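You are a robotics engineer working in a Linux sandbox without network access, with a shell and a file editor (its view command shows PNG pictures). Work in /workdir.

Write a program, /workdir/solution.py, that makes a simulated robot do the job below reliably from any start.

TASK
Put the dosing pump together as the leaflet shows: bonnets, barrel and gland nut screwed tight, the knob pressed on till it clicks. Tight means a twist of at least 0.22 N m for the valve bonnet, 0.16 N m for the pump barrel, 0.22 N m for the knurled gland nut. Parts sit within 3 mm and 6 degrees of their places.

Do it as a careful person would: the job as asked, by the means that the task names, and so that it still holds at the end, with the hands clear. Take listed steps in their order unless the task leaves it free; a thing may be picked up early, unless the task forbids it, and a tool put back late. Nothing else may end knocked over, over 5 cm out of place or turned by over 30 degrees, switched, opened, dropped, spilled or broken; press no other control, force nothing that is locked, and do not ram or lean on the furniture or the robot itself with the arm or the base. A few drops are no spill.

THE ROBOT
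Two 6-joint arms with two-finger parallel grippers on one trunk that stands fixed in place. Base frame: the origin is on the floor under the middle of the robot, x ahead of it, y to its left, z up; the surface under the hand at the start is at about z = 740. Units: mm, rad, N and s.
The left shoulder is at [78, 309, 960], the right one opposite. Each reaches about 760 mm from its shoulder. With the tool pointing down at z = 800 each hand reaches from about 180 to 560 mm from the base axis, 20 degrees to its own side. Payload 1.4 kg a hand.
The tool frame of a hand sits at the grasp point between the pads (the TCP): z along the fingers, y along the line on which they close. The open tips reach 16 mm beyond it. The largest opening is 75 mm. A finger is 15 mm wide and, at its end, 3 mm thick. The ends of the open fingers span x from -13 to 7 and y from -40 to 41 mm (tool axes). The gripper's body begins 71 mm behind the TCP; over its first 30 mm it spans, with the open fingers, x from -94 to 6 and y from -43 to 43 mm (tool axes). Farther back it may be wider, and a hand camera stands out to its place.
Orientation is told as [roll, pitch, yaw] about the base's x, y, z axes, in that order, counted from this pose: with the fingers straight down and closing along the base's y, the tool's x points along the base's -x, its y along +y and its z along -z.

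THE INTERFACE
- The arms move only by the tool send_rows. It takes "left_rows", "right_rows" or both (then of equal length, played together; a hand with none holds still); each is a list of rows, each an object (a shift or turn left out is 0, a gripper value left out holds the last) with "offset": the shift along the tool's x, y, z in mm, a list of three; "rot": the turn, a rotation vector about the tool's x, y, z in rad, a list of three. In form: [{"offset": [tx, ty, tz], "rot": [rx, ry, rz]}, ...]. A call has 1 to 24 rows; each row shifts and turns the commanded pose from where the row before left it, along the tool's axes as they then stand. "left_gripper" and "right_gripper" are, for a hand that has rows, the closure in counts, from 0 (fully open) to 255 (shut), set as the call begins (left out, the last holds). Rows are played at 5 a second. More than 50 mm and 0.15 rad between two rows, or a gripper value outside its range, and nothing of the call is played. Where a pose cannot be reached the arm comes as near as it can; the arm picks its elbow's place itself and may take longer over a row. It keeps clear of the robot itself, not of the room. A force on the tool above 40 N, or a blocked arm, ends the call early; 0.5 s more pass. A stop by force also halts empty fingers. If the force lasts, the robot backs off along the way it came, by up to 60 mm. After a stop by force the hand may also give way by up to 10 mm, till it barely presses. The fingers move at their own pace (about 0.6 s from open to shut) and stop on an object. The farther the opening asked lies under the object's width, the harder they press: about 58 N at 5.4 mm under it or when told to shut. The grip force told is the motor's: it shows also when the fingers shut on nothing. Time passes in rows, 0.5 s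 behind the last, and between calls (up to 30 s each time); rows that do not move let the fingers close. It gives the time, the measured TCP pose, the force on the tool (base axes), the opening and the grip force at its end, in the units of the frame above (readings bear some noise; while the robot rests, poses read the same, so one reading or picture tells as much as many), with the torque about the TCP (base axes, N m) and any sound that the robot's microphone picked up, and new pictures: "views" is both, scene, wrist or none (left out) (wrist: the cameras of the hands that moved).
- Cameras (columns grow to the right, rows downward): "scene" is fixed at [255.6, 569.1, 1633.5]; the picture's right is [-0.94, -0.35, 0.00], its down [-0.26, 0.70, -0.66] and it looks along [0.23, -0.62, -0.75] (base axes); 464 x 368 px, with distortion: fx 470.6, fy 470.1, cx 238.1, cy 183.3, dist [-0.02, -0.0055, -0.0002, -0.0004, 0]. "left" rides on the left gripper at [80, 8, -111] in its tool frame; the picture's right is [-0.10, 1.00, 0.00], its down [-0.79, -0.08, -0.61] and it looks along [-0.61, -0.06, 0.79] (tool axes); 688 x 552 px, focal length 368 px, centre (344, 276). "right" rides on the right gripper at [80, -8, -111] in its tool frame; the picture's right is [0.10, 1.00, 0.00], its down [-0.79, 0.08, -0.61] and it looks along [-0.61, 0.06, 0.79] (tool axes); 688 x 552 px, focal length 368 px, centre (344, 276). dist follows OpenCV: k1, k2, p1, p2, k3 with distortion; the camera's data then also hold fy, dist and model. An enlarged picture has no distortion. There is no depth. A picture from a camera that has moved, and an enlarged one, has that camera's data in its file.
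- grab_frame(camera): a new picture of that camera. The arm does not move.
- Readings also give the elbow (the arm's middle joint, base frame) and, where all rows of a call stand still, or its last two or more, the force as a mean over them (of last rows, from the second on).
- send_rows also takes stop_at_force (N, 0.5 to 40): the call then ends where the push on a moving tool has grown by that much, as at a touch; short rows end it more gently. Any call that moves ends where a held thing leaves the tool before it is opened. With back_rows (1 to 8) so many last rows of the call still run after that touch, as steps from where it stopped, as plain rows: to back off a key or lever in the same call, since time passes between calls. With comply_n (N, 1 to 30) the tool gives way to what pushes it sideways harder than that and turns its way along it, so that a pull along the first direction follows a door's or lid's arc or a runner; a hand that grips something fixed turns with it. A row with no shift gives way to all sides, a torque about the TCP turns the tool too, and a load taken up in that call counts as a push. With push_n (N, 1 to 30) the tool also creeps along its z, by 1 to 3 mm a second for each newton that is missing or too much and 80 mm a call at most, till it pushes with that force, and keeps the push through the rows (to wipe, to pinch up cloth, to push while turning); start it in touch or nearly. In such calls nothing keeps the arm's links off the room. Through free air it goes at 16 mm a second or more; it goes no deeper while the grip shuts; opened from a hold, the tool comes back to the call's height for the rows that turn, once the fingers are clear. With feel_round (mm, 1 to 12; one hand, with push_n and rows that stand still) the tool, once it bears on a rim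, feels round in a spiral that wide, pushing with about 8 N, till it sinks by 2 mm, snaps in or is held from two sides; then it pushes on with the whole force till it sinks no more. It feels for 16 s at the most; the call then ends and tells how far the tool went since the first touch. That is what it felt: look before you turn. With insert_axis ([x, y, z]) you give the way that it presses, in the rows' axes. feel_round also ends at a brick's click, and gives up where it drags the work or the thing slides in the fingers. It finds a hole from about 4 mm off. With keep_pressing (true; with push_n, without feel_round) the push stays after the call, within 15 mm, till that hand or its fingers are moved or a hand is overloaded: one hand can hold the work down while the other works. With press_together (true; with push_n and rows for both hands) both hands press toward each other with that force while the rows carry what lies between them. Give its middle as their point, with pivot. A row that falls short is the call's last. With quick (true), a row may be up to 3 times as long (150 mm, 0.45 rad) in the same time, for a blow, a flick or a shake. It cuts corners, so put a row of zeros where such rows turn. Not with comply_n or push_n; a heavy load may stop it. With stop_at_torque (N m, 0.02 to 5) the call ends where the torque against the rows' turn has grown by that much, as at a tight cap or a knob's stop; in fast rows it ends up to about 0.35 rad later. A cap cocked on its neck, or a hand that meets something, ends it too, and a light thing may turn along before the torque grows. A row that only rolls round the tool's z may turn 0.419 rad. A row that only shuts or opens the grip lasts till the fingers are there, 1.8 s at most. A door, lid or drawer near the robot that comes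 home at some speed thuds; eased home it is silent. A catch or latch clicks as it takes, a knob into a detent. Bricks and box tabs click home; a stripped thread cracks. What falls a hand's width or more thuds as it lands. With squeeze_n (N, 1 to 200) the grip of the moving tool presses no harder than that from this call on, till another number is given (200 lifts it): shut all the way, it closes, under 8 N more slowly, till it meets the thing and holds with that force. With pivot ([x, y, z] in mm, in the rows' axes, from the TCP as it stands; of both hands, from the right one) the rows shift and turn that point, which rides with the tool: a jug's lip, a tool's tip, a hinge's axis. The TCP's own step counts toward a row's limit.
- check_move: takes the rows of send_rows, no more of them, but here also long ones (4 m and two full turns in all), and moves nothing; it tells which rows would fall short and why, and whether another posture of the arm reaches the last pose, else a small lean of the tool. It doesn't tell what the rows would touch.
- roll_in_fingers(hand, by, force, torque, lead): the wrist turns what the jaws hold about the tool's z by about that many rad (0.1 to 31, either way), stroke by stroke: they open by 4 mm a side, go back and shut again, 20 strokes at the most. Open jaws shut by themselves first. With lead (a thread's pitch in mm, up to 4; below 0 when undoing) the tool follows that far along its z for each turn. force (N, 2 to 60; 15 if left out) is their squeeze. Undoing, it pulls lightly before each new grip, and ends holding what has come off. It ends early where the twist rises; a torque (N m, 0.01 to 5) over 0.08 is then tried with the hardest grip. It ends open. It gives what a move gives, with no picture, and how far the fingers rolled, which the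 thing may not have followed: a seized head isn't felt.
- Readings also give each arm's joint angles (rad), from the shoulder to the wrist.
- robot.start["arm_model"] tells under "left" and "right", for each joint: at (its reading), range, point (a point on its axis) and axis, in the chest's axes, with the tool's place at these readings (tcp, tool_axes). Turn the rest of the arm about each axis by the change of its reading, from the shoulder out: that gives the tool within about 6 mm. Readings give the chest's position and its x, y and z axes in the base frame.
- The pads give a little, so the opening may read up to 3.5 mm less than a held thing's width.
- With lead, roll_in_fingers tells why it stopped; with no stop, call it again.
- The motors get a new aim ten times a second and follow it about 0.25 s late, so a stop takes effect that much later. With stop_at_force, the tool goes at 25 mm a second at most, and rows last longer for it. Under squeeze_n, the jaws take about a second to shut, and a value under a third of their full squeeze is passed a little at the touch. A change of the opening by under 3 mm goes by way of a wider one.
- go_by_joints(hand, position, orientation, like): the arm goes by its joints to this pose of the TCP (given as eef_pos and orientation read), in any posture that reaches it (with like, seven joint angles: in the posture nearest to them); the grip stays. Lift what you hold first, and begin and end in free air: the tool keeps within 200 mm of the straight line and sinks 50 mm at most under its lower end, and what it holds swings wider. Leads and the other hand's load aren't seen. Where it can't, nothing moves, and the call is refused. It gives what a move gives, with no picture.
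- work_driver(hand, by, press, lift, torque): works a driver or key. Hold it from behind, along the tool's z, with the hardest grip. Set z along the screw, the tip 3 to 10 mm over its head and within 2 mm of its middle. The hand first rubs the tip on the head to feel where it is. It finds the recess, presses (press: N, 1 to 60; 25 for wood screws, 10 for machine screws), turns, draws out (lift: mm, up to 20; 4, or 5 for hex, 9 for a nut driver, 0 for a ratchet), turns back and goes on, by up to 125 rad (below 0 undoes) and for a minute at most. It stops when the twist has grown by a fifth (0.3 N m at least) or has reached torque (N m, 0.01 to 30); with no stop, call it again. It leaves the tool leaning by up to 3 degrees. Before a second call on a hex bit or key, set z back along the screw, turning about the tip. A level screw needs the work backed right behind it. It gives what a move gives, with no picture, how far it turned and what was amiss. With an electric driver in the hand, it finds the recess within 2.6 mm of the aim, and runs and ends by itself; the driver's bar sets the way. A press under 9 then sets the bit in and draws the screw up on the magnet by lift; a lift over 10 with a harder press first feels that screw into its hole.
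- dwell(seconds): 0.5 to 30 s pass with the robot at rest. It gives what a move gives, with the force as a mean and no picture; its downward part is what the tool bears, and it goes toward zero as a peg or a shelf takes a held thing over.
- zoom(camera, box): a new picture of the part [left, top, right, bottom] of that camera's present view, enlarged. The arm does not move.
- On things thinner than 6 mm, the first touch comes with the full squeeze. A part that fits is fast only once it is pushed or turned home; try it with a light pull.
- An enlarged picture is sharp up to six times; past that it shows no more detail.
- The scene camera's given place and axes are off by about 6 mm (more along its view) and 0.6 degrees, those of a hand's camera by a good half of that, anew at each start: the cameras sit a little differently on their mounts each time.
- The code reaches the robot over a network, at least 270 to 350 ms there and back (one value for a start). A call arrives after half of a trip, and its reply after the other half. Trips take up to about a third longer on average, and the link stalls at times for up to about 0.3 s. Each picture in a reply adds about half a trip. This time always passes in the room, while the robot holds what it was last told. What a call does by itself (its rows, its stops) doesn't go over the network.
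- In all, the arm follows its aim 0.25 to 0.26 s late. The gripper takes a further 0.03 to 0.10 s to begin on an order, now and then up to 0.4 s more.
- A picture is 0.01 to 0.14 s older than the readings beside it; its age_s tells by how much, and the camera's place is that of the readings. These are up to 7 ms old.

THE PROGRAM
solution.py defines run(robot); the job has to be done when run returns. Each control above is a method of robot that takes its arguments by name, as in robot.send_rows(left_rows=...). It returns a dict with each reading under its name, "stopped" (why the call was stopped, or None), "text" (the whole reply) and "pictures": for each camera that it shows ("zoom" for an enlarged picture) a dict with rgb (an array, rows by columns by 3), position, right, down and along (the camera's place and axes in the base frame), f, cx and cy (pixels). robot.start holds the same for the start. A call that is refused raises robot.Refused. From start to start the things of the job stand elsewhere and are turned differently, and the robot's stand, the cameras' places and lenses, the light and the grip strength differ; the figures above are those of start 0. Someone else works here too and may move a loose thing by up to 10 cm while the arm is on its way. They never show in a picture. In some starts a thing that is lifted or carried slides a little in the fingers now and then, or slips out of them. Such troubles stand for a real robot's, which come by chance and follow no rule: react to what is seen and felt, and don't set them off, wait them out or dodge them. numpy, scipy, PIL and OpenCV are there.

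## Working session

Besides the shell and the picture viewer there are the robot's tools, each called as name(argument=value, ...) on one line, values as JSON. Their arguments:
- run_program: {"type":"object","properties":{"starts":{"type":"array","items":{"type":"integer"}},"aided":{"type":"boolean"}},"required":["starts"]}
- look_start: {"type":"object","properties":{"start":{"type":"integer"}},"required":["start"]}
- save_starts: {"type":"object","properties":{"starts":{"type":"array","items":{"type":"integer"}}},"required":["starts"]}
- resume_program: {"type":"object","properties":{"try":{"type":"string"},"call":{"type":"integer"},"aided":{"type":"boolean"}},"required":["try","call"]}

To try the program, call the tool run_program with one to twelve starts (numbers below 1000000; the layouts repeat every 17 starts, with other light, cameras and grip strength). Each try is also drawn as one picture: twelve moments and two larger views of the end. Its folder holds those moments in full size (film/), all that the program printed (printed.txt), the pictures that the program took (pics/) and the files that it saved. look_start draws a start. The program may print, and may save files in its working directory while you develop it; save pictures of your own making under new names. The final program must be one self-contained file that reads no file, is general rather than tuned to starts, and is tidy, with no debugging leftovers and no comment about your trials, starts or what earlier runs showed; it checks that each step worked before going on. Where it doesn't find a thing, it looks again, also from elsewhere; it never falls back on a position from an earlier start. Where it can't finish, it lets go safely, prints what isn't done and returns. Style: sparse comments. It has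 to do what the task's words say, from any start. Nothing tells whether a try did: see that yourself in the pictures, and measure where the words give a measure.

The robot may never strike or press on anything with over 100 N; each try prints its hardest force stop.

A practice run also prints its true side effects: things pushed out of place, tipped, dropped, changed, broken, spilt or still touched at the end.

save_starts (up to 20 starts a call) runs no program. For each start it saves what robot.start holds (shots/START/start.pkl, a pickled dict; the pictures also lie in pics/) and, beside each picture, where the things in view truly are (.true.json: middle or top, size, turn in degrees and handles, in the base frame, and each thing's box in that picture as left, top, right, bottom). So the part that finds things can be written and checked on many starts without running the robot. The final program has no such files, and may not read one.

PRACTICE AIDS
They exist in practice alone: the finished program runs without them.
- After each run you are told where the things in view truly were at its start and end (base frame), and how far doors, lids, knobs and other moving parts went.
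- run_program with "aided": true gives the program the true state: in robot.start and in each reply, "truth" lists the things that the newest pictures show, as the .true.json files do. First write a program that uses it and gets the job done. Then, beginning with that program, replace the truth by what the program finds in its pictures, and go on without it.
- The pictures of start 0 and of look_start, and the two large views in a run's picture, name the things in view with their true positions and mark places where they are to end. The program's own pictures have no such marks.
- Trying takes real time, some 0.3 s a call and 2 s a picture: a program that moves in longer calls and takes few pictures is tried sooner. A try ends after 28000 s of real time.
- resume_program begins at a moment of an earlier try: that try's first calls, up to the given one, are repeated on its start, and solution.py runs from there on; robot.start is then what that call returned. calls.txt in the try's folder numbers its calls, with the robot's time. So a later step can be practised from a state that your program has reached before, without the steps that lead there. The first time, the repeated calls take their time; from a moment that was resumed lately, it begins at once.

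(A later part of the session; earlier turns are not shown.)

```bash
cd /workdir && cat src/shapes.py src/vision.py src/coil.py
```

```text
# Outlines of the round parts: radius, height, strength of the rim there, strength of the wall that follows.
PROFILES = {
    "seat": [(4.5, 0, .5, 0), (5.7, 0, .4, 0), (7.2, 2.8, .3, 1), (7, 8, 0, 0), (14.05, 8, 1, 1), (14.1, 16.45, 1, 0),
             (13.5, 17, 0, 0), (6.1, 17, 1, 0), (4.5, 15, .7, 0)],
    "poppet": [(0, 0, 0, 0), (2.5, 0, .5, 0), (3.75, 1.6, .5, 1), (3.95, 14, 0, 0), (9.3, 13.9, 1, 1), (9.45, 22.95, 1, 0),
               (3.9, 23, .3, 1), (3.95, 28, .3, 1), (2.6, 30, .5, 0), (0, 30, 0, 0)],
    "spring": [(5.3, 0, 0, 0), (6.9, 0, 0, 0), (6.9, 16, 0, 0), (5.3, 16, 0, 0)],
    "ring": [(13.8, .65, .5, 0), (15, 0, 0, 0), (19.4, .1, 1, 1), (19.5, 7.15, 1, 0), (19, 7.8, 0, 0), (14.75, 7.8, .3, 0),
             (13.5, 6.3, 1, 0)],
    "bush": [(6.4, 0, .5, 0), (14, 0, 0, 0), (15.8, 1.6, .5, 1), (15.9, 6.9, 0, 0), (18.95, 6.9, 1, 1), (19, 14.95, 1, 0),
             (6.4, 14.95, 1, 0)],
    "knob": [(0, 0, 0, 0), (12.8, .7, 1, 1), (12.8, 19, .7, 1), (10.95, 22, 1, 0), (0, 22, 0, 0)],
    "nut": [(20.6, 0, .5, 0), (25.05, .3, .3, .3), (25.3, 23.35, .5, 0), (24.1, 25, 1, 0), (8.65, 25, 1, 0),
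            (9.1, 22.2, .4, 0), (20, 22, 0, 0)],
    "barrel": [(16.5, 0, 0, 0), (25.45, .1, .3, .3), (25.3, 21, .4, 0), (20, 24.6, 1, .5), (20, 65.7, .7, 0),
               (19, 68, 0, 0), (20, 69.8, .5, 0), (19, 72, 0, 0), (20, 73.8, .5, 0), (19, 76, 0, 0), (20, 77.8, .7, 0),
               (18.6, 79.9, 0, 0), (17.8, 79.9, 1, 0), (16.6, 77.5, 1, 0)],
    "bonnet": [(17, 0, .3, 0), (21.1, 0, .4, .3), (20.7, 23.3, .3, 0), (14.5, 26.3, 1, .5), (14.55, 49.4, 1, 0),
               (13.05, 51.55, .7, 0), (6.05, 51.55, .3, .3), (6.75, 60, 0, .3), (6.95, 64.6, .3, 1), (6, 69.1, 1, 0),
               (3.8, 69.1, 1, 0), (4, 40, 0, 0)],
    "piston": [(0, 0, 0, 0), (15, 0, 0, 0), (15.95, 2, 1, 1), (15.8, 8.3, 1, 1), (15.8, 10.6, 1, 1), (15.85, 19.2, 1, 0),
               (15.5, 20, 0, 0), (5.8, 20, 0, .7), (5.85, 103, .5, 0), (4.4, 105, .5, 0), (0, 105, 0, 0)],
    "rod": [(0, 0, 0, 0), (5.85, 0, 0, .7), (5.85, 14, 1, 0), (4.4, 16, 1, 0), (0, 16, 0, 0)],
    "port": [(7.6, 0, 0, 0), (14.5, 0, 0, 0), (16.1, 2, .3, 0), (14.5, 4, 0, 0), (16.1, 6, .4, 0), (14.5, 8, 0, 0),
             (16.1, 10, .4, 0), (14.5, 12, 0, 0), (16, 14, .7, 0), (14.55, 16, 1, 0), (9, 16, 1, 0), (7.45, 14.25, 1, 0)],
    "boss": [(5, 0, 0, 0), (20.1, .45, .3, 0), (18.5, 2.5, 0, 0), (20.05, 4.55, .4, 0), (18.5, 6.5, 0, 0),
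             (20, 8.55, .4, 0), (18.5, 10.5, 0, 0), (20, 12.55, .7, 0), (18.6, 14.1, .5, 0), (13, 14, .5, .5), (13, 17.9, 1, 0),
             (11.4, 20.05, 1, 0), (4.85, 20, 1, 0)],
}
PAINT = {"seat": "white", "bush": "white", "piston": "white", "poppet": "red", "ring": "yellow", "knob": "black",
         "spring": "sparkle"}


class Shape:
    """A part that is round about its z axis, and what it shows to an eye in its x-z plane."""
    GRID = 0.1

    def __init__(self, kind):
        self.kind, self.paint = kind, PAINT.get(kind, "grey")
        self.profile = np.array(PROFILES[kind], float)
        self.radius, self.height = self.profile[:, :2].max(0)
        self.size = np.hypot(self.radius, self.height / 2)
        solid = np.zeros((int(self.height / self.GRID) + 4, int(self.radius / self.GRID) + 4), np.uint8)
        corners = np.round((self.profile[:, :2] / self.GRID + [0, 1]) * 16).astype(np.int32)
        self.solid = cv2.erode(cv2.fillPoly(solid, [corners], 1, shift=4), np.ones((3, 5))) > 0
        self.aspects, self.hull = {}, cv2.convexHull(np.float32(np.r_[self.profile[:, :2], [[0, 0], [0, self.height]]]))[:, 0]
        padded = np.uint8(np.pad(solid, ((200, 200), (0, 200))) == 0)
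        self.gaps = (cv2.distanceTransform(padded, cv2.DIST_L2, 5) - cv2.distanceTransform(1 - padded, cv2.DIST_L2, 5)) * self.GRID

    def rest(self, tilt):
        """The height of the middle over a level face that the part touches with this tilt."""
        return (self.hull[:, 0] * abs(np.sin(tilt)) - (self.hull[:, 1] - self.height / 2) * np.cos(tilt)).max()

    def fallen(self):
        """The axes with which the part can lie other than upright."""
        sides = np.roll(self.hull, -1, 0) - self.hull
        tilts = np.arctan2(sides[:, 1], sides[:, 0])[norm(sides, axis=1) > 6]
        headings = np.linspace(0, 2 * np.pi, int(max(18, .8 * self.size)), endpoint=False)
        axes = [rot(heading * UP) @ [np.sin(tilt), 0, np.cos(tilt)] for tilt in tilts if .5 < tilt < 2.6 for heading in headings]
        return axes + [-UP] * (self.kind in ("seat", "bush", "knob", "nut", "barrel"))

    def distance(self, r, z):
        cell = np.stack([z / self.GRID + 201, r / self.GRID])
        last = np.reshape(self.gaps.shape, (2,) + (1,) * r.ndim) - 1
        near = np.clip(cell, 0, last)
        return self.gaps[tuple((near + .5).astype(int))] + np.hypot(*(cell - near)) * self.GRID

    def inside(self, P):
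        r = np.minimum(np.hypot(P[..., 0], P[..., 1]) / self.GRID + .5, self.solid.shape[1] - 1)
        z = np.clip(P[..., 2] / self.GRID + 1.5, 0, self.solid.shape[0] - 1)
        return self.solid[z.astype(int), r.astype(int)]

    def edges(self, eye):
        rows = []
        for (r, z, rim, wall), (r1, z1, _, _) in zip(self.profile, np.roll(self.profile, -1, 0)):
            if rim:
                a = np.linspace(0, 2 * np.pi, int(max(12, 5 * r)), endpoint=False)
                c, s, one = np.cos(a), np.sin(a), np.ones(len(a))
                rows.append(np.c_[r * c, r * s, z * one, -s, c, 0 * one, rim * one])
            c = (r + (r1 - r) / (z1 - z) * (eye[2] - z)) / eye[0] if wall else 1
            if abs(c) < 1:
                n = int(max(2, abs(z1 - z) / 1.25))
                t = (np.arange(n)[:, None] + .5) / n
                for s in np.sqrt(1 - c * c) * np.array([1, -1]):
                    a, b = np.array([r * c, r * s, z]), np.array([r1 * c, r1 * s, z1])
                    rows.append(np.c_[a + t * (b - a), np.tile(np.r_[unit(b - a), wall], (n, 1))])
        E = np.vstack(rows)
        steps = np.r_[np.geomspace(.3, 5, 12), np.arange(6, 100.)]
        return E[~self.inside(E[:, None, :3] + steps[:, None] * unit(eye - E[:, :3])[:, None]).any(1)]

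    def aspect(self, step):
        """Edges (place, direction, strength), points on the face and points just beside it, from 3 * step degrees."""
        if step not in self.aspects:
            a = np.radians(np.clip(3 * step, .5, 179.5))
            toward, middle = np.array([np.sin(a), 0, np.cos(a)]), np.array([0, 0, self.height / 2])
            eye = middle + 220 * toward
            cell = np.sqrt(self.radius * self.size) / 6
            u = np.arange(-self.size * 1.3 - 6, self.size * 1.3 + 6, cell)
            plane = middle + u[:, None, None] * np.cross([0, 1, 0], toward) + u[None, :, None] * [0, 1, 0]
            rays = plane[:, :, None] + unit(plane - eye)[:, :, None] * np.arange(-self.size * 1.2, self.size * 1.2, .7)[:, None]
            hit = self.inside(rays)
            first = np.take_along_axis(rays, hit.argmax(2)[..., None, None], 2)[:, :, 0]
            hit = hit.any(2)
            gap = cv2.distanceTransform(np.uint8(~hit), cv2.DIST_L2, 3) * cell
            face = first[hit]
            if self.kind == "piston":
                face = face[face[:, 2] < 21]
            if self.paint == "grey":
                ends = ~self.inside(face + [0, 0, 2 * np.sign(toward[2])])
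                face = face[ends] if ends.sum() > 5 else face
            self.aspects[step] = self.edges(eye), face, plane[(gap > 2.5) & (gap < 2.5 + 1.5 * cell)]
        return self.aspects[step]


class Coil(Shape):
    def edges(self, eye):
        a = np.linspace(0, 2 * np.pi, 30, endpoint=False)
        c, s, one = np.cos(a), np.sin(a), np.ones(len(a))
        E = np.vstack([np.c_[6.1 * c, 6.1 * s, z * one, -s, c, 0 * one, one] for z in np.linspace(.8, 15.2, 7)])
        return E[(E[:, 0] > -1.5) | (np.abs(E[:, 2] - (15.2 if eye[2] > 8 else .8)) < .1)]


SHAPES = {kind: (Coil if kind == "spring" else Shape)(kind) for kind in PROFILES}


def sample(image, uv):
    flat = np.float32(uv).reshape(-1, 2)
    flat = np.resize(flat, (-(-len(flat) // 1024), 1024, 2))
    out = cv2.remap(image, flat, None, cv2.INTER_LINEAR, borderMode=cv2.BORDER_REPLICATE)
    return out.reshape(-1, *image.shape[2:])[:uv.size // 2].reshape(uv.shape[:-1] + image.shape[2:])


def ramp(x, low, high):
    return np.clip((x - low) / (high - low), 0, 1)


def thin(points, count):
    return points[np.linspace(0, len(points) - 1, min(count, len(points))).astype(int)]


def facing(middle, axis):
    """Axes of a round part with its x turned to the camera, and the step of the angle it is seen from."""
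    toward = -unit(middle)
    cos = (toward * axis).sum(-1)
    x = unit(toward - cos[..., None] * axis + 1e-9)
    axes = np.stack([x, np.cross(axis, x), axis + 0 * x], -1)
    return axes, np.round(np.degrees(np.arccos(np.clip(cos, -1, 1))) / 3).astype(int)


Sight = namedtuple("Sight", "shape middle axis covariance score")


class View:
    """A picture from a hand camera; all places are in the camera's own frame."""

    def __init__(self, rgb, f, centre, free, table):
        self.rgb, self.f, self.centre, self.table = rgb, f, centre, np.float32(table)
        self.free, self.smaller = np.pad(free[2:-2, 2:-2], 2), {}

    @property
    @lru_cache(6)
    def smooth(self):
        return cv2.GaussianBlur(np.float32(self.rgb), (0, 0), 0.7)

    def pixel(self, P):
        return P[..., :2] / np.maximum(P[..., 2:], 1) * self.f + self.centre

    def ray(self, uv):
        d = (uv - self.centre) / self.f
        return np.concatenate([d, np.ones_like(d[..., :1])], -1)

    def shows(self, uv):
        h, w = self.free.shape
        i = np.clip(uv + .5, 0, [w - 1, h - 1]).astype(int)
        return self.free[i[..., 1], i[..., 0]] > 0

    def hide(self, shape, middle, axis):
        """Leave out what a held part covers."""
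        x, a = unit(np.cross(axis, middle)), np.arange(24)[:, None] * np.pi / 12
        circle = np.cos(a) * x + np.sin(a) * np.cross(axis, x)
        rims = [self.pixel(middle + (z - shape.height / 2) * axis + (r + 1.5) * circle) for r, z in shape.profile[:, :2]]
        for pair in zip(rims, rims[1:] + rims):
            cv2.fillConvexPoly(self.free, cv2.convexHull(np.int32(np.vstack(pair))), 0)
        self.smaller = {}

    def reduced(self, distance, density):
        """The picture scaled down to about so many pixels per mm at that distance."""
        k = int(max(1, round(self.f / distance / density)))
        if k > 1 and k not in self.smaller:
            h, w = (n // k for n in self.free.shape)
            rgb = cv2.resize(np.float32(self.rgb[:h * k, :w * k]), (w, h), interpolation=cv2.INTER_AREA)
            free = self.free[k // 2:h * k:k, k // 2:w * k:k]
            self.smaller[k] = View(rgb, self.f / k, (self.centre + .5) / k - .5, free, self.table)
        return self.smaller.get(k, self)

    @property
    @lru_cache(6)
    def maps(self):
        """Edge strength in eight directions, and how much each pixel is of each colour class."""
        gx, gy = (cv2.Sobel(self.smooth, -1, k, 1 - k, scale=1 / 8) for k in (1, 0))
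        light = (self.smooth.mean(2) + 30) ** 2
        xx, xy, yy = ((a * b).sum(2) / light for a, b in ((gx, gx), (gx, gy), (gy, gy)))
        power = [np.sqrt(np.maximum(xx * np.cos(a) ** 2 + xy * np.sin(2 * a) + yy * np.sin(a) ** 2, 0))
                 for a in np.float32(np.arange(8) * np.pi / 8)]
        lines = [np.maximum(power[k] - 1.5 * power[k - 4], 0) for k in range(8)]
        lines = np.array([cv2.GaussianBlur(cv2.dilate(g / (g + .04), np.ones((3, 3))), (0, 0), 1) for g in lines])
        r, g, b = np.moveaxis(self.smooth / self.table * np.float32([.58, .78, 1]), 2, 0)
        blue, top = (b - r) / (b + r + .15), np.maximum(np.maximum(r, g), b)
        grey = ramp(blue, .15, .08) * ramp(blue, -.22, -.12)
        warm, green = ramp(blue, -.15, -.3), (g - b) / np.maximum(r - b, .05)
        rough = np.sqrt(xx + yy)
        metal = .8 * ramp(blue, .17, .08) * ramp(top, .3, .5)
        return {"lines": lines - .7 * lines.mean(0), "white": grey * ramp(top, .6, 1), "grey": grey * ramp(top, .3, .5),
                "black": ramp(top, .36, .2), "red": warm * ramp(green, .45, .3), "yellow": warm * ramp(green, .45, .6),
                "table": ramp(blue, .1, .17) * ramp(top, .25, .4) * ramp(rough, .12, .05),
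                "sparkle": np.maximum(cv2.GaussianBlur(ramp(rough, .05, .25), (0, 0), .8), metal)}

    def scores(self, shape, middles, axis, count, coarse=False):
        """How well the edges, the colour and the colour just outside match with the part's middle at each place."""
        axes, steps = facing(middles, axis)
        steps = steps // 2 * 2
        out = np.zeros((len(middles), 3))
        lines, paint = self.maps["lines"], self.maps[shape.paint]
        for step in np.unique(steps):
            pick = steps == step
            E, face, halo = shape.aspect(step)
            turn = np.float32(axes[pick].transpose(1, 0, 2))
            middle = np.float32(middles[pick].T[..., None])

            def pixels(P):
                X, Y, Z = turn @ np.float32(P - [0, 0, shape.height / 2]).T + middle
                k = np.float32(self.f) / np.maximum(Z, 1)
                return X * k + np.float32(self.centre[0]), Y * k + np.float32(self.centre[1])

            def cells(u, v):
                h, w = self.free.shape
                i = np.clip(v + .5, 0, h - 1).astype(np.int32) * w + np.clip(u + .5, 0, w - 1).astype(np.int32)
                return i, self.free.ravel()[i]

            E = thin(E[E[:, 6] >= .5 * coarse], count)
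            (u, v), (u1, v1) = pixels(E[:, :3]), pixels(E[:, :3] + E[:, 3:6])
            way = (np.arctan2(v1 - v, u1 - u) * (8 / np.pi) + 12.5).astype(np.int32) & 7
            i, seen = cells(u, v)
            weight = np.float32(E[:, 6])
            total = np.maximum(seen @ weight, .8 * weight.sum())
            out[pick, 0] = lines.ravel()[way * self.free.size + i] * seen @ weight / total
            for k, P in ((1, thin(face, count // 2)), (2, thin(halo, count // 3))):
                i, seen = cells(*pixels(P))
                out[pick, k] = (paint.ravel()[i] * seen).sum(1) / np.maximum(seen.sum(1), .7 * len(P))
        return out

    def nearest_edges(self, uv, normal, reach):
        steps = np.arange(-reach - 1, reach + 1.1, .5)
        line = uv[:, None] + steps[:, None] * normal[:, None]
        along = (normal[:, ::-1] * [1, -1])[:, None]
        colour = sum(sample(self.smooth, line + k * along) for k in (-1.2, 0, 1.2)) / 3
        slope = norm(colour[:, 2:] - colour[:, :-2], axis=-1)
        a, b, c, steps = slope[:, :-2], slope[:, 1:-1], slope[:, 2:], steps[2:-2]
        strength = b / (b + .06 * (colour[:, 2:-2].mean(-1) + 30)) * ((b >= a) & (b > c))
        best = np.arange(len(uv)), (strength * np.exp(-.5 * (steps / (.6 * reach)) ** 2)).argmax(1)
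        a, b, c = a[best], b[best], c[best]
        return steps[best[1]] + np.clip(.25 * (a - c) / np.minimum(a - 2 * b + c, -1e-9), -.5, .5), strength[best]

    def pull(self, P, D, weight, about, reach, clear=True):
        """Normal equations for the shift and the turn about a point that lay these edge points on the picture's."""
        uv = self.pixel(P)
        normal = unit(self.pixel(P + .01 * D) - uv + 1e-12)[:, ::-1] * [1, -1]
        seen = self.shows(uv) * weight * clear
        miss, strength = self.nearest_edges(uv, normal, reach)
        G = self.f / P[:, 2:] * np.c_[normal, -(normal * P[:, :2]).sum(1) / P[:, 2]]
        score = (seen * strength * np.exp(-.5 * miss ** 2)).sum() / max(seen.sum(), .25 * weight.sum())
        return np.c_[G, np.cross(P - about, G)], miss, seen * strength, score

    def refine(self, shape, middle, axis, slack, tilt=0.05, depth=0.05, clear=None):
        """Fit a part within `slack` mm of the place given; `clear` tells which points about its middle aren't hidden."""
        start = np.r_[middle, axis]
        ray, distance = unit(middle), norm(middle)
        prior = np.zeros((6, 6))
        prior[:3, :3] = np.eye(3) / 30 ** 2 + np.outer(ray, ray) / (depth * distance) ** 2
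        prior[3:, 3:] = np.eye(3) / tilt ** 2
        first, step = max(2.5, slack * self.f / distance), None
        for reach in np.r_[np.geomspace(first, 2, 3 + int(first > 5)), 2, 2]:
            before, (axes, step) = step, facing(middle, axis)
            E = shape.aspect(int(step))[0]
            P = (E[:, :3] - [0, 0, shape.height / 2]) @ axes.T
            if step != before:
                seen = True if clear is None else clear(P)
            J, miss, weight, score = self.pull(P + middle, E[:, 3:6] @ axes.T, E[:, 6], middle, reach, seen)
            J[:, 3:] = np.cross(J[:, 3:], axis)
            x, H = robust_step(J, miss, weight, reach, prior, np.r_[middle, axis] - start)
            middle, axis = middle + x[:3], unit(axis + x[3:])
        ray, distance = unit(middle), norm(middle)
        floor = np.diag([.12 ** 2] * 3 + [.006 ** 2] * 3) * 1.0
        floor[:3, :3] += np.outer(ray, ray) * distance ** 2 * (.005 ** 2 + (.2 * distance / self.f / shape.radius) ** 2)
        return Sight(shape, middle, axis, np.linalg.inv(H) + floor, score)


def robust_step(J, miss, weight, reach, prior, drift):
    x = np.zeros(J.shape[1])
    for _ in range(3):
        w = weight / (1 + ((miss - J @ x) / (.3 * reach)) ** 2) * min(1, 40 / max(weight.sum(), 1)) / .35 ** 2
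        H = J.T @ (J * w[:, None]) + prior
        x = np.linalg.solve(H, J.T @ (w * miss) - prior @ drift)
    return x, H


def peaks(places, values, spacing, count, least):
    values, out = values.copy(), []
    while len(out) < count and len(values) and values.max() > least:
        out.append(values.argmax())
        values[norm(places - places[out[-1]], axis=1) < spacing] = -np.inf
    return out


def merit(shape, scores):
    edges, paint, halo = np.moveaxis(scores, -1, 0)
    if shape.paint == "sparkle":
        return .3 * edges + paint - halo
    return edges + .3 * paint - (0 if shape.paint == "grey" else .3 * halo)


def candidates(view, shape, up, drop, axis, count, region):
    """Likely places, within a region, for the middle of a part that lies `drop` below the camera."""
    h, w = view.free.shape
    uv = np.stack(np.meshgrid(np.arange(3, w - 3, 2), np.arange(3, h - 3, 2)), -1).reshape(-1, 2)
    width = int(shape.size * view.f / drop) * 2 + 1
    likely = cv2.blur(view.maps[shape.paint], (width, width)) > (.04 if shape.kind == "piston" else .12)
    uv = uv[(likely & (view.free > 0))[uv[:, 1], uv[:, 0]]]
    rays = view.ray(uv)
    middles = rays * (drop / np.maximum(-rays @ up, 1e-3))[:, None]
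    middles = middles[region(middles)]
    if len(middles) > 1500:
        rough = merit(shape, view.scores(shape, middles, axis, 20, coarse=True))
        middles = middles[np.argsort(-rough)[:1500]]
    rough = merit(shape, view.scores(shape, middles, axis, 90))
    return [(rough[i], middles[i]) for i in peaks(middles, rough, shape.radius, count, .2)]


# Sections of a finger: tool z, near and far tool x, thickness.
FINGER = np.array([(15, 6, -6, 3), (0, 7, -18, 4.6), (-20, 7, -34, 8), (-36, 7, -46, 14.5), (-52, 8, -60, 24),
                   (-70, 8, -70, 24)])


def finger_edges(width):
    near, far = np.array([5.8, 0, 14.9]), np.array([-5.85, 0, 14.9])
    lines = [(near + [0, 2.9, 0], [7, 4.55, 0], 20), (near, near + [0, 2.9, 0], 4), (near, far, 12),
             (far, [-25.6, 0, -10], 30)]
    E = np.vstack([np.c_[np.linspace(a, b, n + 4)[2:-2] + [0, width / 2, 0], np.tile(unit(np.subtract(b, a)), (n, 1))]
                   for a, b, n in lines])
    E = np.vstack([E, E * [1, -1, 1, 1, -1, 1]])
    return E[:, :3], E[:, 3:]


def mask_fingers(view, tool, width, margin):
    """Mark the gripper in the view; `tool` is the tool's pose in the camera's frame."""
    hulls = [[(x, y, z) for x in (8, -60) for y in (-70, 70) for z in (-62, -75)]]
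    for side in (1, -1):
        for pair in zip(FINGER, FINGER[1:]):
            hulls.append([(x, side * (width / 2 + y), z) for z, *xs, thick in pair for x in xs for y in (0, thick)])
    mask = np.zeros_like(view.free)
    for hull in hulls:
        cv2.fillConvexPoly(mask, cv2.convexHull(np.int32(view.pixel(apply(tool, hull)))), 1)
    mask[int(max(0, view.pixel(apply(tool, [8, 0, -62]))[1])):] = 1
    grow = int(margin * view.f / 140) * 2 + 1
    return 1 - cv2.dilate(mask, np.ones((grow, grow)))


def fit_fingers(view, tool, width):
    """The tool's pose in the camera's frame, as the open fingers show it; and how well they matched."""
    P, D = finger_edges(width)
    small = view.reduced(140, 1.5)
    grid = np.arange(-9, 9.1, .6)
    shifts = np.stack(np.meshgrid(grid, grid, np.arange(-12, 13, 3.)), -1).reshape(-1, 1, 3)
    Q, way = apply(tool, P), small.pixel(apply(tool, P + D)) - small.pixel(apply(tool, P))
    way = np.round(np.arctan2(way[:, 1], way[:, 0]) * 8 / np.pi + 4).astype(int) % 8
    i = np.clip(small.pixel(Q + shifts) + .5, 0, np.array(small.free.shape[::-1]) - 1).astype(int)
    x = np.r_[shifts[small.maps["lines"][way, i[..., 1], i[..., 0]].mean(1).argmax(), 0], 0, 0, 0]
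    prior = np.diag(1 / np.r_[3, 3, 5, [.006] * 3] ** 2)
    for reach in (8, 5, 3, 2, 2):
        T = pose(rot(x[3:]), x[:3]) @ tool
        J, miss, weight, score = view.pull(apply(T, P), D @ T[:3, :3].T, np.ones(len(P)), x[:3], reach)
        x = x + robust_step(J, miss, weight, reach, prior, x)[0]
    return pose(rot(x[3:]), x[:3]) @ tool, score


COIL_TURNS = np.linspace(0, 6, 1200)
COIL_RISE = np.interp(COIL_TURNS, [0, 1, 5, 6], [-7.15, -5.45, 5.45, 7.15])
DENSITY, HALF = 4, 48


def wire_bands(image):
    bands = cv2.GaussianBlur(image, (0, 0), .9) - cv2.GaussianBlur(image, (0, 0), 3)
    return bands / np.sqrt(cv2.GaussianBlur(bands ** 2, (0, 0), 5) + .04 ** 2)


def draw_coil(axis, phase, distance, scale):
    """The spring's wire as it shows straight ahead, light along its middle and dark at its sides."""
    x = unit(np.cross([1e-3, 1e-4, 1], axis))
    a = (2 * np.pi * COIL_TURNS + phase)[:, None]
    P = 6.15 * (np.cos(a) * x + np.sin(a) * np.cross(axis, x)) + COIL_RISE[:, None] * axis
    uv = P[:, :2] / (1 + P[:, 2:] / distance)
    across, t = unit(np.gradient(uv, axis=0) + 1e-9)[:, ::-1] * [1, -1], np.linspace(-1, 1, 11)
    order = np.argsort(-P[:, 2])
    i = np.int32(np.clip((uv[order, None] + .95 * t[:, None] * across[order, None]) * DENSITY * scale + HALF + .5, 0, 2 * HALF))
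    image = np.full((2 * HALF + 1,) * 2, .3, np.float32)
    image[i[..., 1], i[..., 0]] = 1 - t ** 2
    return wire_bands(image * .6)


def fit_coil(view, middle, axes, slack, clear=None):
    """Match the spring's wire near a place, starting from each of these axes."""
    distance, ray = norm(middle), unit(middle)
    R = rot(unit(np.cross(UP, ray) + 1e-12) * np.arccos(ray[2]))
    n = HALF + int(slack * DENSITY) + 2
    grid = np.stack(np.meshgrid(*[np.arange(-n, n + 1) / DENSITY] * 2), -1) @ R[:, :2].T + middle
    view = view.reduced(middle[2], 1.3 * DENSITY)
    uv = view.pixel(grid)
    seen = np.float32(view.shows(uv) if clear is None else view.shows(uv) & clear(grid))
    patch = wire_bands(sample(np.sqrt(np.float32(view.rgb[..., 0]) / 255), uv)) * cv2.erode(seen, np.ones((5, 5)))

    def match(axis, phase, scale, low, high):
        drawn = draw_coil(axis, phase, distance, scale)
        window = (slice(low[1], high[1] + 2 * HALF + 1), slice(low[0], high[0] + 2 * HALF + 1))
        shown = np.maximum(cv2.matchTemplate(seen[window], drawn ** 2, cv2.TM_CCORR) / (drawn ** 2).sum(), .6)
        fit = cv2.matchTemplate(patch[window], drawn, cv2.TM_CCORR) / (drawn ** 2).sum() / np.sqrt(shown)
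        return fit.max(), low + cv2.minMaxLoc(fit)[3]

    last = np.full(2, 2 * (n - HALF))
    starts = [(*match(axis, phase, 1, last * 0, last), axis, phase, 1)
              for axis in np.reshape(axes, (-1, 3)) @ R for phase in np.arange(8) * np.pi / 4]
    fits = []
    for best in sorted(starts, key=lambda s: -s[0])[:4]:
        for step in (.16, .08, .08, .04, .04, .02):
            for change in np.vstack([np.eye(5), -np.eye(5)]) * step:
                _, at, axis, phase, scale = best
                trial = unit(axis + change[:3]), phase + 4 * change[3], scale + .3 * change[4]
                best = max(best, (*match(*trial, np.maximum(at - 3, 0), np.minimum(at + 3, last)), *trial), key=lambda s: s[0])
        fits.append(best)
    score, at, axis, _, scale = max(fits, key=lambda s: s[0])
    middle = (middle + R[:, :2] @ (at - last / 2) / DENSITY) / scale
    covariance = block_diag(np.eye(3) * .35 ** 2 + np.outer(ray, ray) * (.03 * distance) ** 2, np.eye(3) * .06 ** 2)
    return Sight(SHAPES["spring"], middle, R @ axis, covariance, score)
```

```bash
cd /workdir && cat src/world.py src/plan.py src/dev.py
```

```text
class Rig:
    """An arm's true geometry: the chain of its readings, and the errors that the hand camera reveals."""
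    # Joint offsets, sag under the hand's weight, gear play, shift of the shoulder, tilt of the camera.
    MEAN = np.r_[np.zeros(6), rad([0, 1, 2.5, 6.5, 9, 0]), rad([-.15, -.1, 0, 0, -.05, -.05]), np.zeros(3), rad([0, -.3, 0])]
    SPREAD = np.r_[rad([1.5, 1.5, 1.5, 2.5, 2.5, 2.5]), rad([.01, 1.5, 1.5, 2.5, 4, .01]), rad([.12] * 6), [8, 8, 6], rad([.3] * 3)]
    WOBBLE, STRAINED = np.r_[[.4] * 3, rad([.12] * 3)], np.r_[[1.5] * 3, rad([.4] * 3)]

    def __init__(self, world, start, hand):
        self.world, self.slot = world, world.add(self.MEAN, self.SPREAD)
        self.chain = Chain(start["arm_model"][hand], np.array(start["chest position"]))
        self.told_mount = inv(read_pose(start, hand)) @ camera_pose(start["pictures"][hand])
        self.finger_mount = self.told_mount
        self.last = None

    @property
    def errors(self):
        return self.world.x[self.slot]

    @property
    def mount(self):
        tilt = pose(rot(self.errors[21:]), [0, 0, 0])
        return tilt @ self.finger_mount

    def levers(self, q, place=(-44, 0, -110)):
        """The joints' torques (N m) for each newton that hangs on a place of the hand, by default its own middle."""
        T, points, axes = self.chain.fk(q, True)
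        return (np.cross(apply(T, place)[..., None, :] - points, -UP) * axes).sum(-1) / 1000

    def bend(self, q, sense):
        """What the joints' true angles exceed their readings by."""
        return self.errors[:6] + self.errors[6:12] * self.levers(q) + self.errors[12:18] * sense

    def touch_up(self, q):
        """The leftover error seen in the newest picture, which holds only near its posture."""
        if self.last is None:
            return np.zeros(6)
        return np.multiply.outer(np.exp(-((q - self.last.q) ** 2).sum(-1) / .4 ** 2), self.last.wobble)

    def tool(self, q, sense=0):
        return twisted(shifted(self.chain.fk(q + self.bend(q, sense)), self.errors[18:21]), self.touch_up(q))

    def joints(self, T, sense=0):
        """The readings at which the tool truly has this pose, and the stretch of the elbow."""
        T = shifted(T, -self.errors[18:21])
        q = self.chain.ik(T)[0] - self.errors[:6]
        true, stretch = self.chain.ik(twisted(T, -self.touch_up(q)))
        return true - self.bend(true - self.bend(q, 0), sense), stretch

    def linear(self, q, sense):
        """The tool's pose, and its shift and turn for each error term."""
        T, points, axes = self.chain.fk(q + self.bend(q, sense), True)
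        turn = np.c_[np.cross(axes, T[:3, 3] - points), axes]
        twists = np.vstack([turn, turn * self.levers(q)[:, None], turn * sense[:, None], np.eye(6)[:3],
                            np.c_[np.zeros((3, 3)), T[:3, :3].T]])
        return shifted(T, self.errors[18:21]), twists


class Thing:
    def __init__(self, world, shape, middle, axis, floor, spread):
        """`floor` is the height of what it stands on, if that is known."""
        self.world, self.shape, self.kind, self.axis, self.floor = world, shape, shape.kind, axis, floor
        self.rest = None if floor is None else floor + shape.height / 2
        self.slot = world.add(middle, np.full(3, spread))
        self.size, self.evidence, self.loose = shape.size, 0, shape.kind not in ("port", "boss", "rod")

    @property
    def middle(self):
        return self.world.x[self.slot]

    @property
    def bottom(self):
        return self.middle - self.axis * self.shape.height / 2

    @property
    def top(self):
        return self.middle[2] + self.shape.height / 2

    def distance(self, P):
        d = P - self.bottom
        z = d @ self.axis
        return self.shape.distance(np.sqrt(np.maximum((d * d).sum(-1) - z * z, 0)), z)


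class Box:
    def __init__(self, T, half):
        self.T, self.half, self.middle, self.size = T, np.array(half, float), T[:3, 3], norm(half)

    def distance(self, P):
        d = np.abs((P - self.middle) @ self.T[:3, :3]) - self.half
        return norm(np.maximum(d, 0), axis=-1) + np.minimum(d.max(-1), 0)


class Look:
    def __init__(self, rig, q, sense, view):
        self.rig, self.q, self.sense, self.view = rig, q, sense, view
        self.sights, self.shows_load, self.wobble, self.spread = [], False, np.zeros(6), Rig.WOBBLE

    @property
    def camera(self):
        return twisted(self.rig.linear(self.q, self.sense)[0], self.wobble) @ self.rig.mount

    def shows(self, thing):
        return any(thing is seen for seen, _ in self.sights)

    def tilt(self, thing):
        return np.arccos(min(1, abs(self.camera[2, :3] @ dict(self.sights)[thing].axis)))


class World:
    """Least squares over the arms' errors and the places of the things, from all pictures so far."""
    OPEN = 16

    def __init__(self):
        self.x, self.H, self.b = np.zeros(0), np.zeros((0, 0)), np.zeros(0)
        self.covariance, self.looks, self.standing = np.zeros((0, 0)), [], []

    def add(self, mean, spread):
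        n, weight = len(self.x), 1 / np.square(spread)
        self.x, self.b = np.r_[self.x, mean], np.r_[self.b, weight * mean]
        self.H, self.covariance = block_diag(self.H, np.diag(weight)), block_diag(self.covariance, np.diag(1 / weight))
        return slice(n, len(self.x))

    def thing(self, shape, middle, axis=UP, floor=None, spread=100):
        thing = Thing(self, shape, middle, axis, floor, spread)
        if floor is not None:
            self.standing.append(thing)
        return thing

    def residuals(self, look, sights):
        T, twists = look.rig.linear(look.q, look.sense)
        C = T @ look.rig.mount
        R, misses, motions = C[:3, :3].T, [], []
        J = np.zeros((6 * len(sights), len(self.x)))
        for k, (thing, sight) in enumerate(sights):
            misses += [sight.middle - R @ (thing.middle - C[:3, 3]), (sight.axis - R @ thing.axis) * (thing.axis[2] == 1)]
            motions.append(np.block([[-R, R @ skew(thing.middle - T[:3, 3])], [0 * R, R @ skew(thing.axis) * (thing.axis[2] == 1)]]))
            J[6 * k:6 * k + 3, thing.slot] = R
        A = np.vstack(motions)
        J[:, look.rig.slot] = A @ twists.T
        return np.concatenate(misses), J, A * look.spread

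    def mismatch(self, look, thing, sight):
        r, J, A = self.residuals(look, [(thing, sight)])
        return r @ np.linalg.solve(J @ self.covariance @ J.T + A @ A.T + sight.covariance, r)

    def doubt(self, look, thing):
        """How far the thing may be from where this picture should show it, across the line of sight."""
        _, J, A = self.residuals(look, [(thing, Sight(None, thing.middle, thing.axis, None, 0))])
        across = skew(unit(apply(inv(look.camera), thing.middle)))
        return np.sqrt(np.linalg.eigvalsh(across @ (J @ self.covariance @ J.T + A @ A.T)[:3, :3] @ across.T)[-1])

    def normal(self, look, trust):
        r, J, A = self.residuals(look, look.sights)
        scale = np.ones(len(look.sights))
        for _ in range(1 if trust else 3):
            W = np.linalg.inv(block_diag(*[s.covariance * k for (_, s), k in zip(look.sights, scale)]) + A @ A.T)
            wobble = A.T @ W @ r
            left = (r - A @ wobble).reshape(-1, 6)
            scale = [1 + e @ np.linalg.solve(s.covariance, e) / 10 for e, (_, s) in zip(left, look.sights)]
        look.wobble = wobble * look.spread
        H = J.T @ W @ J
        return H, J.T @ W @ r + H @ self.x

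    def see(self, look, thing, sight):
        look.sights.append((thing, sight))
        if look not in self.looks:
            self.looks.append(look)

    def solve(self, rounds=3):
        while len(self.looks) > self.OPEN:
            H, b = self.normal(self.looks.pop(0), False)
            self.H, self.b = self.H + H, self.b + b
        for k in range(rounds):
            H, b = self.H.copy(), self.b.copy()
            for thing in self.standing:
                z = thing.slot.stop - 1
                weight = 1 / (.3 ** 2 + (self.x[z] - thing.rest) ** 2 * (k > 0) / 3)
                H[z, z] += weight
                b[z] += weight * thing.rest
            for look in self.looks:
                more = self.normal(look, k == 0)
                H, b = H + more[0], b + more[1]
            self.covariance = np.linalg.inv(H)
            self.x = self.covariance @ b
        for look in self.looks:
            self.normal(look, False)
            if look.spread is not Rig.STRAINED:
                look.rig.last = look


# Where the fingertips end above a part's bottom, and the width between the pads there.
GRIP = {"seat": (10, 28), "poppet": (15, 19), "spring": (4, 14), "ring": (1.8, 39), "bush": (8.5, 38), "bonnet": (29, 30),
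        "barrel": (42, 40), "nut": (14, 50), "piston": (68, 12), "knob": (7, 26)}
# The tilt from which a part still falls back on its bottom, and the tilt with which it lies on its side.
TIPPING = {"seat": .25, "spring": .3, "ring": .5, "bush": .4, "bonnet": .3, "barrel": .28, "nut": .4, "piston": .14, "knob": .35}
LYING = {"bonnet": 1.8, "barrel": 1.66, "piston": 1.69}
PINCH, RUN_UP, HOVER = np.array([0, 0, 9.0]), 20, 15
TURNS, LEANS = rad(np.arange(-115, 116, 5.)), rad(np.r_[-40, -37, -34, -30:45:5, 43:60:2, 62, 65])
Load = namedtuple("Load", "shape middle axis")


def box_points(low, high, step):
    grid = np.stack(np.meshgrid(*[np.linspace(a, b, int((b - a) / step) + 2) for a, b in zip(low, high)]), -1).reshape(-1, 3)
    return grid[((grid == low) | (grid == high)).any(1)]


BODY = np.vstack([box_points([-92, -44, -100], [6, 44, -64], 14), box_points([-80, -40, -200], [-8, 40, -100], 25),
                  box_points([0, -12, -132], [80, 12, -116], 20),
                  apply(pose(rot([0, -.66, 0]), [80, 0, -111]), box_points([-12, -21, -23], [12, 21, 0], 14))])

# The hand as the robot sees it when it keeps clear of itself: middles and radii.
BALLS = np.array([[-21, 0, -16.5, 47], [-38, 0, -68, 71], [-44, 0, -166, 38], [90, 0, -112, 19]])


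@lru_cache
def hand_points(width):
    """Points on the hand, in the tool's frame."""
    points = []
    for z in (15, 11, 6, 0, -7, -14, -22, -30, -40, -52, -62):
        near, far, thick = (np.interp(-z, -FINGER[:, 0], FINGER[:, k]) for k in (1, 2, 3))
        points += [(x, side * (width / 2 + y), z) for x in np.linspace(near, far, 3 + int(z < 0) + int(z < -25))
                   for y in (0, thick) for side in (1, -1)]
    return np.vstack([points, BODY])


def part_points(shape, middle, axis):
    x, a = unit(np.cross(axis, [.3, .5, .2])), np.arange(10)[:, None] * np.pi / 5
    circle = np.cos(a) * x + np.sin(a) * np.cross(axis, x)
    return np.vstack([middle + (z - shape.height / 2) * axis + r * circle for r, z in shape.hull])


def outline(arm, opening):
    """Points on the hand and on its load."""
    return np.vstack([hand_points(opening)] + ([] if arm.load is None else [part_points(*arm.load)]))


def screened(C, place, solids):
    """Whether another part is in the line of sight from each of these cameras to a place."""
    line = place + np.linspace(.05, .8, 30)[:, None] * (C[..., None, :3, 3] - place)
    near = [solid for solid in solids if isinstance(solid, Thing) and 10 < norm(level(solid.middle - place)) < 200]
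    return np.any([solid.distance(line).min(-1) < 2 for solid in near], 0)


def clearances(T, points, solids):
    """The gaps at each tool pose between the points and the table and each solid; more is asked far from the tips."""
    P, extra = apply(T, points), .07 * np.clip(norm((points - PINCH)[:, ::2], axis=1) - 8, 0, 80)
    gaps = [(P[..., 2] - TABLE - extra).min(-1)]
    for solid in solids:
        near = np.abs(P - solid.middle).max(-1) < solid.size + 30
        if near.any():
            gap = np.full(near.shape, 99.)
            gap[near] = solid.distance(P[near])
            gaps.append((gap - extra).min(-1))
    return np.array(gaps)


def crowding(T, points, solids):
    gaps = clearances(T, points, solids)
    return np.where(gaps > 0, np.maximum(4 / (gaps.clip(0) + .7) - .25, 0), np.inf).sum(0)


def body_gap(arm, q):
    """How far the hand is from the beam that the arms stand on and from the arm's own foot."""
    def outside(*d):
        return norm(np.maximum(d, 0), axis=0) + np.minimum(np.max(d, 0), 0) - BALLS[:, 3]

    x, y, z = np.moveaxis(apply(arm.chain.fk(q), BALLS[:, :3]), -1, 0)
    foot = np.hypot(x - arm.chain.base[0], y - arm.chain.base[1])
    return np.minimum(outside(x - 162, np.abs(y) - 435, z - 848), outside(foot - 60, z - 1010)).min(-1)


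def strain(arm, T):
    """The joint angles for tool poses, and a cost that grows toward the arm's limits and is infinite past them."""
    q, stretch = arm.rig.joints(T)
    low, high = arm.chain.range.T
    true = q + np.maximum(arm.rig.bend(q, 0), 0)
    room, gap = np.degrees(np.minimum(q - low, high - true).min(-1)), body_gap(arm, q)
    stretch = np.maximum(stretch, np.cos((q[..., 2] - arm.chain.zero[2]) / 2))
    cost = 3 * ramp(stretch, .9, .995) ** 2 + 2 * ramp(room, 10, 1.5) ** 2 + 4 * ramp(gap, 35, 0) ** 2
    cost += ramp(abs(q[..., 4] - np.pi / 2), .3, 1.3) + sum(5 * ramp(norm(q - barred, axis=-1), .4, .1) for barred in arm.barred)
    return q, np.where((room > 1.5) & (stretch < .995) & (gap > 0), cost, np.inf)


def held(shape, lean, tips, tilt=0):
    """A part between the fingers when they lean so far and it is tilted so far; their tips end `tips` above its bottom."""
    def reach(slant):
        slant = min(abs(slant), 1.2)
        return 6 * np.cos(slant) + 5.8 * np.sin(slant)

    axis, vertical = attitude(0, lean + tilt)[2], attitude(0, lean)[2]
    middle = (shape.height / 2 - tips - reach(lean + tilt)) * axis
    return Load(shape, PINCH + middle - max(0, middle @ vertical + reach(lean) + 1.8 - shape.rest(tilt)) * vertical, axis)


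def at_the_tips(load, lean):
    """The same grip, but higher up and with the part further out, for a little more reach."""
    return load._replace(middle=load.middle + np.array([4, 0, -2.5]) @ attitude(0, lean))


def slant(load):
    """The lean of the fingers at which the load is upright."""
    return np.arctan2(-load.axis[0], -load.axis[2])


def carrying(load, middle, heading, tilt=0):
    """Tool poses that hold a load with its middle there and its top tilted so far toward the heading."""
    forward = unit(np.cross([0, 1, 0], load.axis))
    R = rot(np.multiply.outer(heading, UP)) @ rot([0, tilt, 0]) @ np.array([forward, np.cross(load.axis, forward), load.axis])
    return pose(R, middle - R @ load.middle)


def bearing(v):
    return np.arctan2(v[1], v[0])


def effort(arm, T, rise, widths, solids):
    """The cost of coming down to each tool pose from `rise` above it."""
    cost = np.max([strain(arm, shifted(T, height * UP))[1] for height in (0, rise, rise + RUN_UP)], 0)
    ok = np.isfinite(cost)
    if ok.any():
        points = np.vstack([hand_points(width) for width in widths])
        cost[ok] += np.max([crowding(shifted(T[ok], height * UP), points, solids) for height in (0, 10, rise)], 0)
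    return cost


def best_heading(arm, load, middle, rise, widths, solids, tilt=0, turns=TURNS):
    """The cheapest heading to come down on a place, and its cost."""
    headings = bearing(middle[:2] - arm.chain.base) + turns
    T = carrying(load, middle, headings, tilt)
    cost = effort(arm, T, rise, widths, solids) + .1 * np.abs(np.sin(turns))
    cost += 1.2 * screened(shifted(T @ arm.rig.mount, rise * UP), middle, solids)
    return cost.min(), headings[cost.argmin()]


def widest_stroke(arm, load, middle, rise, width, solids):
    """The headings between which the hand can swing furthest round a part."""
    headings = bearing(middle[:2] - arm.chain.base) + TURNS
    T = carrying(load, middle, headings)
    ok = strain(arm, T)[1] < 1.6
    if ok.any():
        ok[ok] = crowding(T[ok], hand_points(width), solids) < 1.6
    runs = np.flatnonzero(np.diff(np.r_[0, ok, 0])).reshape(-1, 2)
    low, high = max(runs, key=np.ptp, default=(0, 1))
    entry = effort(arm, T[low:high], rise, [width], solids) + .1 * np.arange(high - low)[::-1]
    return (headings[high - 1], headings[low], headings[low + entry.argmin()]) if np.isfinite(entry.min()) else (0, 0, 0)


def route(arm, goal, solids, opening):
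    """A joint path to a tool pose, clear of the solids and as low as can be."""
    ends, points = np.array([arm.q, arm.rig.joints(goal)[0]]), np.vstack([hand_points(round(arm.width)), outline(arm, opening)])
    best, widest = None, -np.inf
    for height, pull in [(height, pull) for pull in (0, 70, 150) for height in (0, 800, 830, 860, 890, 920, 950, 990)]:
        vias = [ends[0], raised(arm, ends[0], height, pull), raised(arm, ends[1], height, pull), ends[1]]
        path = np.vstack([np.linspace(a, b, int(norm(b - a) / .02) + 2) for a, b in zip(vias, vias[1:])])
        T = arm.rig.tool(path)
        gaps = clearances(T, points, solids).min(0)
        wanted = np.min([np.full(len(T), 16)] + [min(gaps[k], 16) - 1.5 + .15 * norm(T[:, :3, 3] - T[k, :3, 3], axis=1) for k in (0, -1)], 0)
        spare = (gaps - wanted).min() - 30 * np.isinf(strain(arm, T[5:-5])[1]).mean() if len(T) > 10 else (gaps - wanted).min()
        if spare > widest:
            best, widest = path, spare
        if spare > -.5:
            break
    if widest < -12:
        raise Trouble(f"the {arm.hand} hand finds no free way")
    return best


def raised(arm, q, height, pull):
    """The posture lifted to a height and drawn toward the shoulder, leaning more where the arm needs it."""
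    T = arm.rig.tool(q)
    out = unit(np.r_[T[:2, 3] - arm.chain.base, 0])
    pull = min(pull, max(0, norm(T[:2, 3] - arm.chain.base) - 330))
    place = T[:3, 3] + max(0, height - T[2, 3]) * UP - pull * out
    if norm(place - T[:3, 3]) < 1:
        return q
    options, cost = strain(arm, pose(rot(np.multiply.outer(rad(np.arange(0, 40, 3.)), np.cross(out, UP))) @ T[:3, :3], place))
    return options[(cost + .15 * np.arange(len(cost))).argmin()] if np.isfinite(cost).any() else q
import pickle, time, traceback, os
np.set_printoptions(precision=2, suppress=True, linewidth=200)
DUMPS, ROBOT = [], []


def log(*a):
    with open("log.txt", "a") as f:
        print(len(ROBOT[0].log) - 1, *["%.2f" % x if isinstance(x, (float, np.floating)) else x for x in a], file=f)


class Logged:
    def __init__(self, robot):
        self.robot, self.start, self.Refused, self.log = robot, robot.start, robot.Refused, []
        self.keep("start", {}, robot.start)
        ROBOT.append(self)

    def keep(self, name, kw, r):
        e = {k: v for k, v in r.items() if k != "pictures"}
        e["pictures"] = {c: dict({k: v for k, v in p.items() if k != "rgb"}, jpg=cv2.imencode(".jpg", p["rgb"][..., ::-1], [1, 97, cv2.IMWRITE_JPEG_SAMPLING_FACTOR, cv2.IMWRITE_JPEG_SAMPLING_FACTOR_444])[1]) for c, p in (r.get("pictures") or {}).items()}
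        self.log.append((name, kw, e))

    def count(self):
        return len(self.log) - 1

    def save(self):
        pickle.dump(DUMPS, open("dumps.pkl", "wb"))
        pickle.dump(self.log, open("log.pkl", "wb"))

    def __getattr__(self, name):
        def call(**kw):
            r = getattr(self.robot, name)(**kw)
            self.keep(name, kw, r)
            return r
        return call


def _observe(self, arm, look, *a, _plain=Cell.observe, **kw):
    i = len(ROBOT[0].log) - 1
    _plain(self, arm, look, *a, **kw)
    seen = [t for t, _ in look.sights]
    DUMPS.append(dict(i=i, hand=arm.hand, C=look.camera, M=arm.rig.mount, width=arm.width, table=look.view.table,
                      load=arm.load and (arm.load.shape.kind, *arm.load[1:]), boxes=[(b.T, b.half) for b in self.scene.boxes], errors=arm.rig.errors.copy(),
                      things=[(t.kind, t.middle.copy(), t.axis, t in seen) for t in self.scene.things], wobble=look.wobble))
Cell.observe = _observe


import io, zlib, base64


def _named():
    g = globals()
    named = {k: v for k, v in g.items() if isinstance(v, type) and v.__module__ == __name__}
    named.update({"shape:" + k: v for k, v in SHAPES.items()}, UP=UP, WOBBLE=Rig.WOBBLE, STRAINED=Rig.STRAINED, robot=ROBOT[0])
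    return named


def checkpoint(cell):
    ids = {id(v): k for k, v in _named().items()}
    class P(pickle.Pickler):
        def persistent_id(self, o):
            return "view" if isinstance(o, View) else ids.get(id(o))
    for arm in cell.arms:
        arm.reply = {k: v for k, v in arm.reply.items() if k != "pictures"}
    f = io.BytesIO()
    P(f).dump((cell, ROBOT[0].count(), {k: v for k, v in ROBOT[0].start.items() if k != "pictures"},
               {c: dict(p, rgb=p["rgb"] * 0) for c, p in ROBOT[0].start["pictures"].items()}))
    open("state_%d.pkl" % ROBOT[0].count(), "wb").write(zlib.compress(f.getvalue()))
    log("CHECKPOINT")


def restore(data):
    named = _named()
    class U(pickle.Unpickler):
        def persistent_load(self, k):
            return named.get(k)
    cell, n, start, pictures = U(io.BytesIO(zlib.decompress(data))).load()
    ROBOT[0].start = dict(start, pictures=pictures)
    ROBOT[0].log = [("skip", {}, {"pictures": {}})] * n + ROBOT[0].log[:1]
    return cell


def truth(arm, name, near=None):
    found = [t for t in arm.reply.get("truth") or [] if name in t["name"]]
    if near is not None and found:
        found = [min(found, key=lambda t: norm(np.array(t["centre"][:2]) - near[:2]))]
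    return [(t["centre"], t["yaw"], t["tilt"]) for t in found]
```

```bash
cd /workdir && cat lib.py ed.py an17.py; ls data data/drops runs; du -sh runs; df -h . | tail -1
```

```text
import sys,json,glob,pickle,time,os
def log(*a): pass
for _m in os.environ.get('MODS','kin shapes vision').split(): exec(compile(open(f'/workdir/src/{_m}.py').read(),f'src/{_m}.py','exec'))
np.set_printoptions(precision=2,suppress=True,linewidth=200)
def load(f):
    p=json.load(open(f[:-4]+'.json')); p['rgb']=cv2.imread(f)[...,::-1].copy(); return p
def campose(p):
    u,_,vt=np.linalg.svd(np.array([p['right'],p['down'],p['along']],float).T);return pose(u@vt,p['position'])
def rdg(r,h): return pose(Rotation.from_euler("xyz", r[h + "_orientation"]).as_matrix() @ DOWN, r[h + "_eef_pos"])
def sheet(ims,f,cols=4):
    ims=list(ims)+[ims[0]*0]*(-len(ims)%cols)
    cv2.imwrite(f,np.vstack([np.hstack(ims[i:i+cols]) for i in range(0,len(ims),cols)])[...,::-1])
def dots(im,uv,col=(0,255,0),r=12):
    for p in uv: cv2.circle(im,tuple(np.round(np.clip(p,-1e4,1e4)*16).astype(int)),r,col,-1,cv2.LINE_AA,4)
RUNS=sorted(glob.glob('/workdir/runs/00[78]_start*'),key=lambda s:int(s.split('start')[1]))
def unjpg(p):
    if 'rgb' not in p: p['rgb']=cv2.imdecode(p['jpg'],1)[...,::-1].copy()
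    return p
def getlog(run):
    L=pickle.load(open(glob.glob(f'/workdir/runs/{run}/log.pkl')[0],'rb'))
    return L
def sub(f,a,b):
    f='/workdir/src/%s.py'%f; s=open(f).read(); assert s.count(a)==1,(f,a,s.count(a)); open(f,'w').write(s.replace(a,b))
def between(f,a,b,new):
    f='/workdir/src/%s.py'%f; s=open(f).read(); assert s.count(a)==1,(f,a,s.count(a)); i=s.index(a); j=s.index(b,i+1) if b else len(s); open(f,'w').write(s[:i]+new+s[j:])
import sys
from lib import *
def commands(run,hand):
    L=getlog(run); st=L[0][2]
    ch=Chain(st['arm_model'][hand],np.array(st['chest position']))
    C=None; out={}
    for i,(n,kw,r) in enumerate(L):
        if n=='go_by_joints' and kw['hand']==hand:
            C=pose(Rotation.from_euler('xyz',kw['orientation']).as_matrix()@DOWN,kw['position'])
        elif n=='send_rows' and hand+'_rows' in kw and C is not None:
            for row in kw[hand+'_rows']:
                if row: C=C@pose(rot(np.array(row['rot'])),row['offset'])
            if 'is now the measured one' in r['text']: C=read_pose(r,hand)
        if C is not None and n in('send_rows','go_by_joints'):
            M=read_pose(r,hand); out[i]=(C.copy(),M,np.degrees(ch.ik(C)[0]-ch.ik(M)[0]),np.degrees(ch.ik(M)[0]),r[hand+'_ft_force'],r[hand+'_gripper_width'],r['stopped'])
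    return out
if __name__=='__main__':
    out=commands(sys.argv[1],sys.argv[2])
    for i in range(int(sys.argv[3]),int(sys.argv[4])+1):
        if i in out:
            C,M,d,q,f,w,s=out[i]; print(i,C[:3,3].round(1),(M[:3,3]-C[:3,3]).round(1),d.round(1),q.round(),f,w,(s or '')[:20])
data:
010_start1.pkl
010_start16.pkl
010_start3.pkl
010_start7.pkl
010_start9.pkl
018_start0.pkl
018_start11.pkl
018_start12.pkl
018_start2.pkl
018_start4.pkl
018_start7.pkl
drops
lags.pkl

data/drops:
028_start27.pkl

runs:
002_start9
003_start9
004_start26
004_start43
004_start9
005_start9
006_start26
006_start43
006_start60
006_start9
007_start0
007_start1
007_start2
007_start3
007_start4
007_start5
007_start6
007_start7
007_start8
008_start10
008_start11
008_start12
008_start13
008_start14
008_start15
008_start16
008_start9
009_start1
010_start1
010_start16
010_start3
010_start7
010_start8
010_start9
011_start5
012_start10
012_start5
013_start10
013_start5
014_start5
015_start5
016_start5
017_start5
018_start0
018_start11
018_start12
018_start2
018_start4
018_start7
019_start0
019_start11
019_start12
019_start2
019_start4
019_start7
020_start0
020_start11
020_start12
020_start2
020_start4
020_start7
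021_start18
021_start20
021_start25
021_start30
021_start77
022_start20
023_start6
024_start6
025_start15
026_start14
026_start15
027_start0
027_start14
027_start15
027_start20
027_start6
028_start19
028_start21
028_start22
028_start24
028_start27
2.4G	runs
/dev/vda        252G  4.1G   78G   5% /
```

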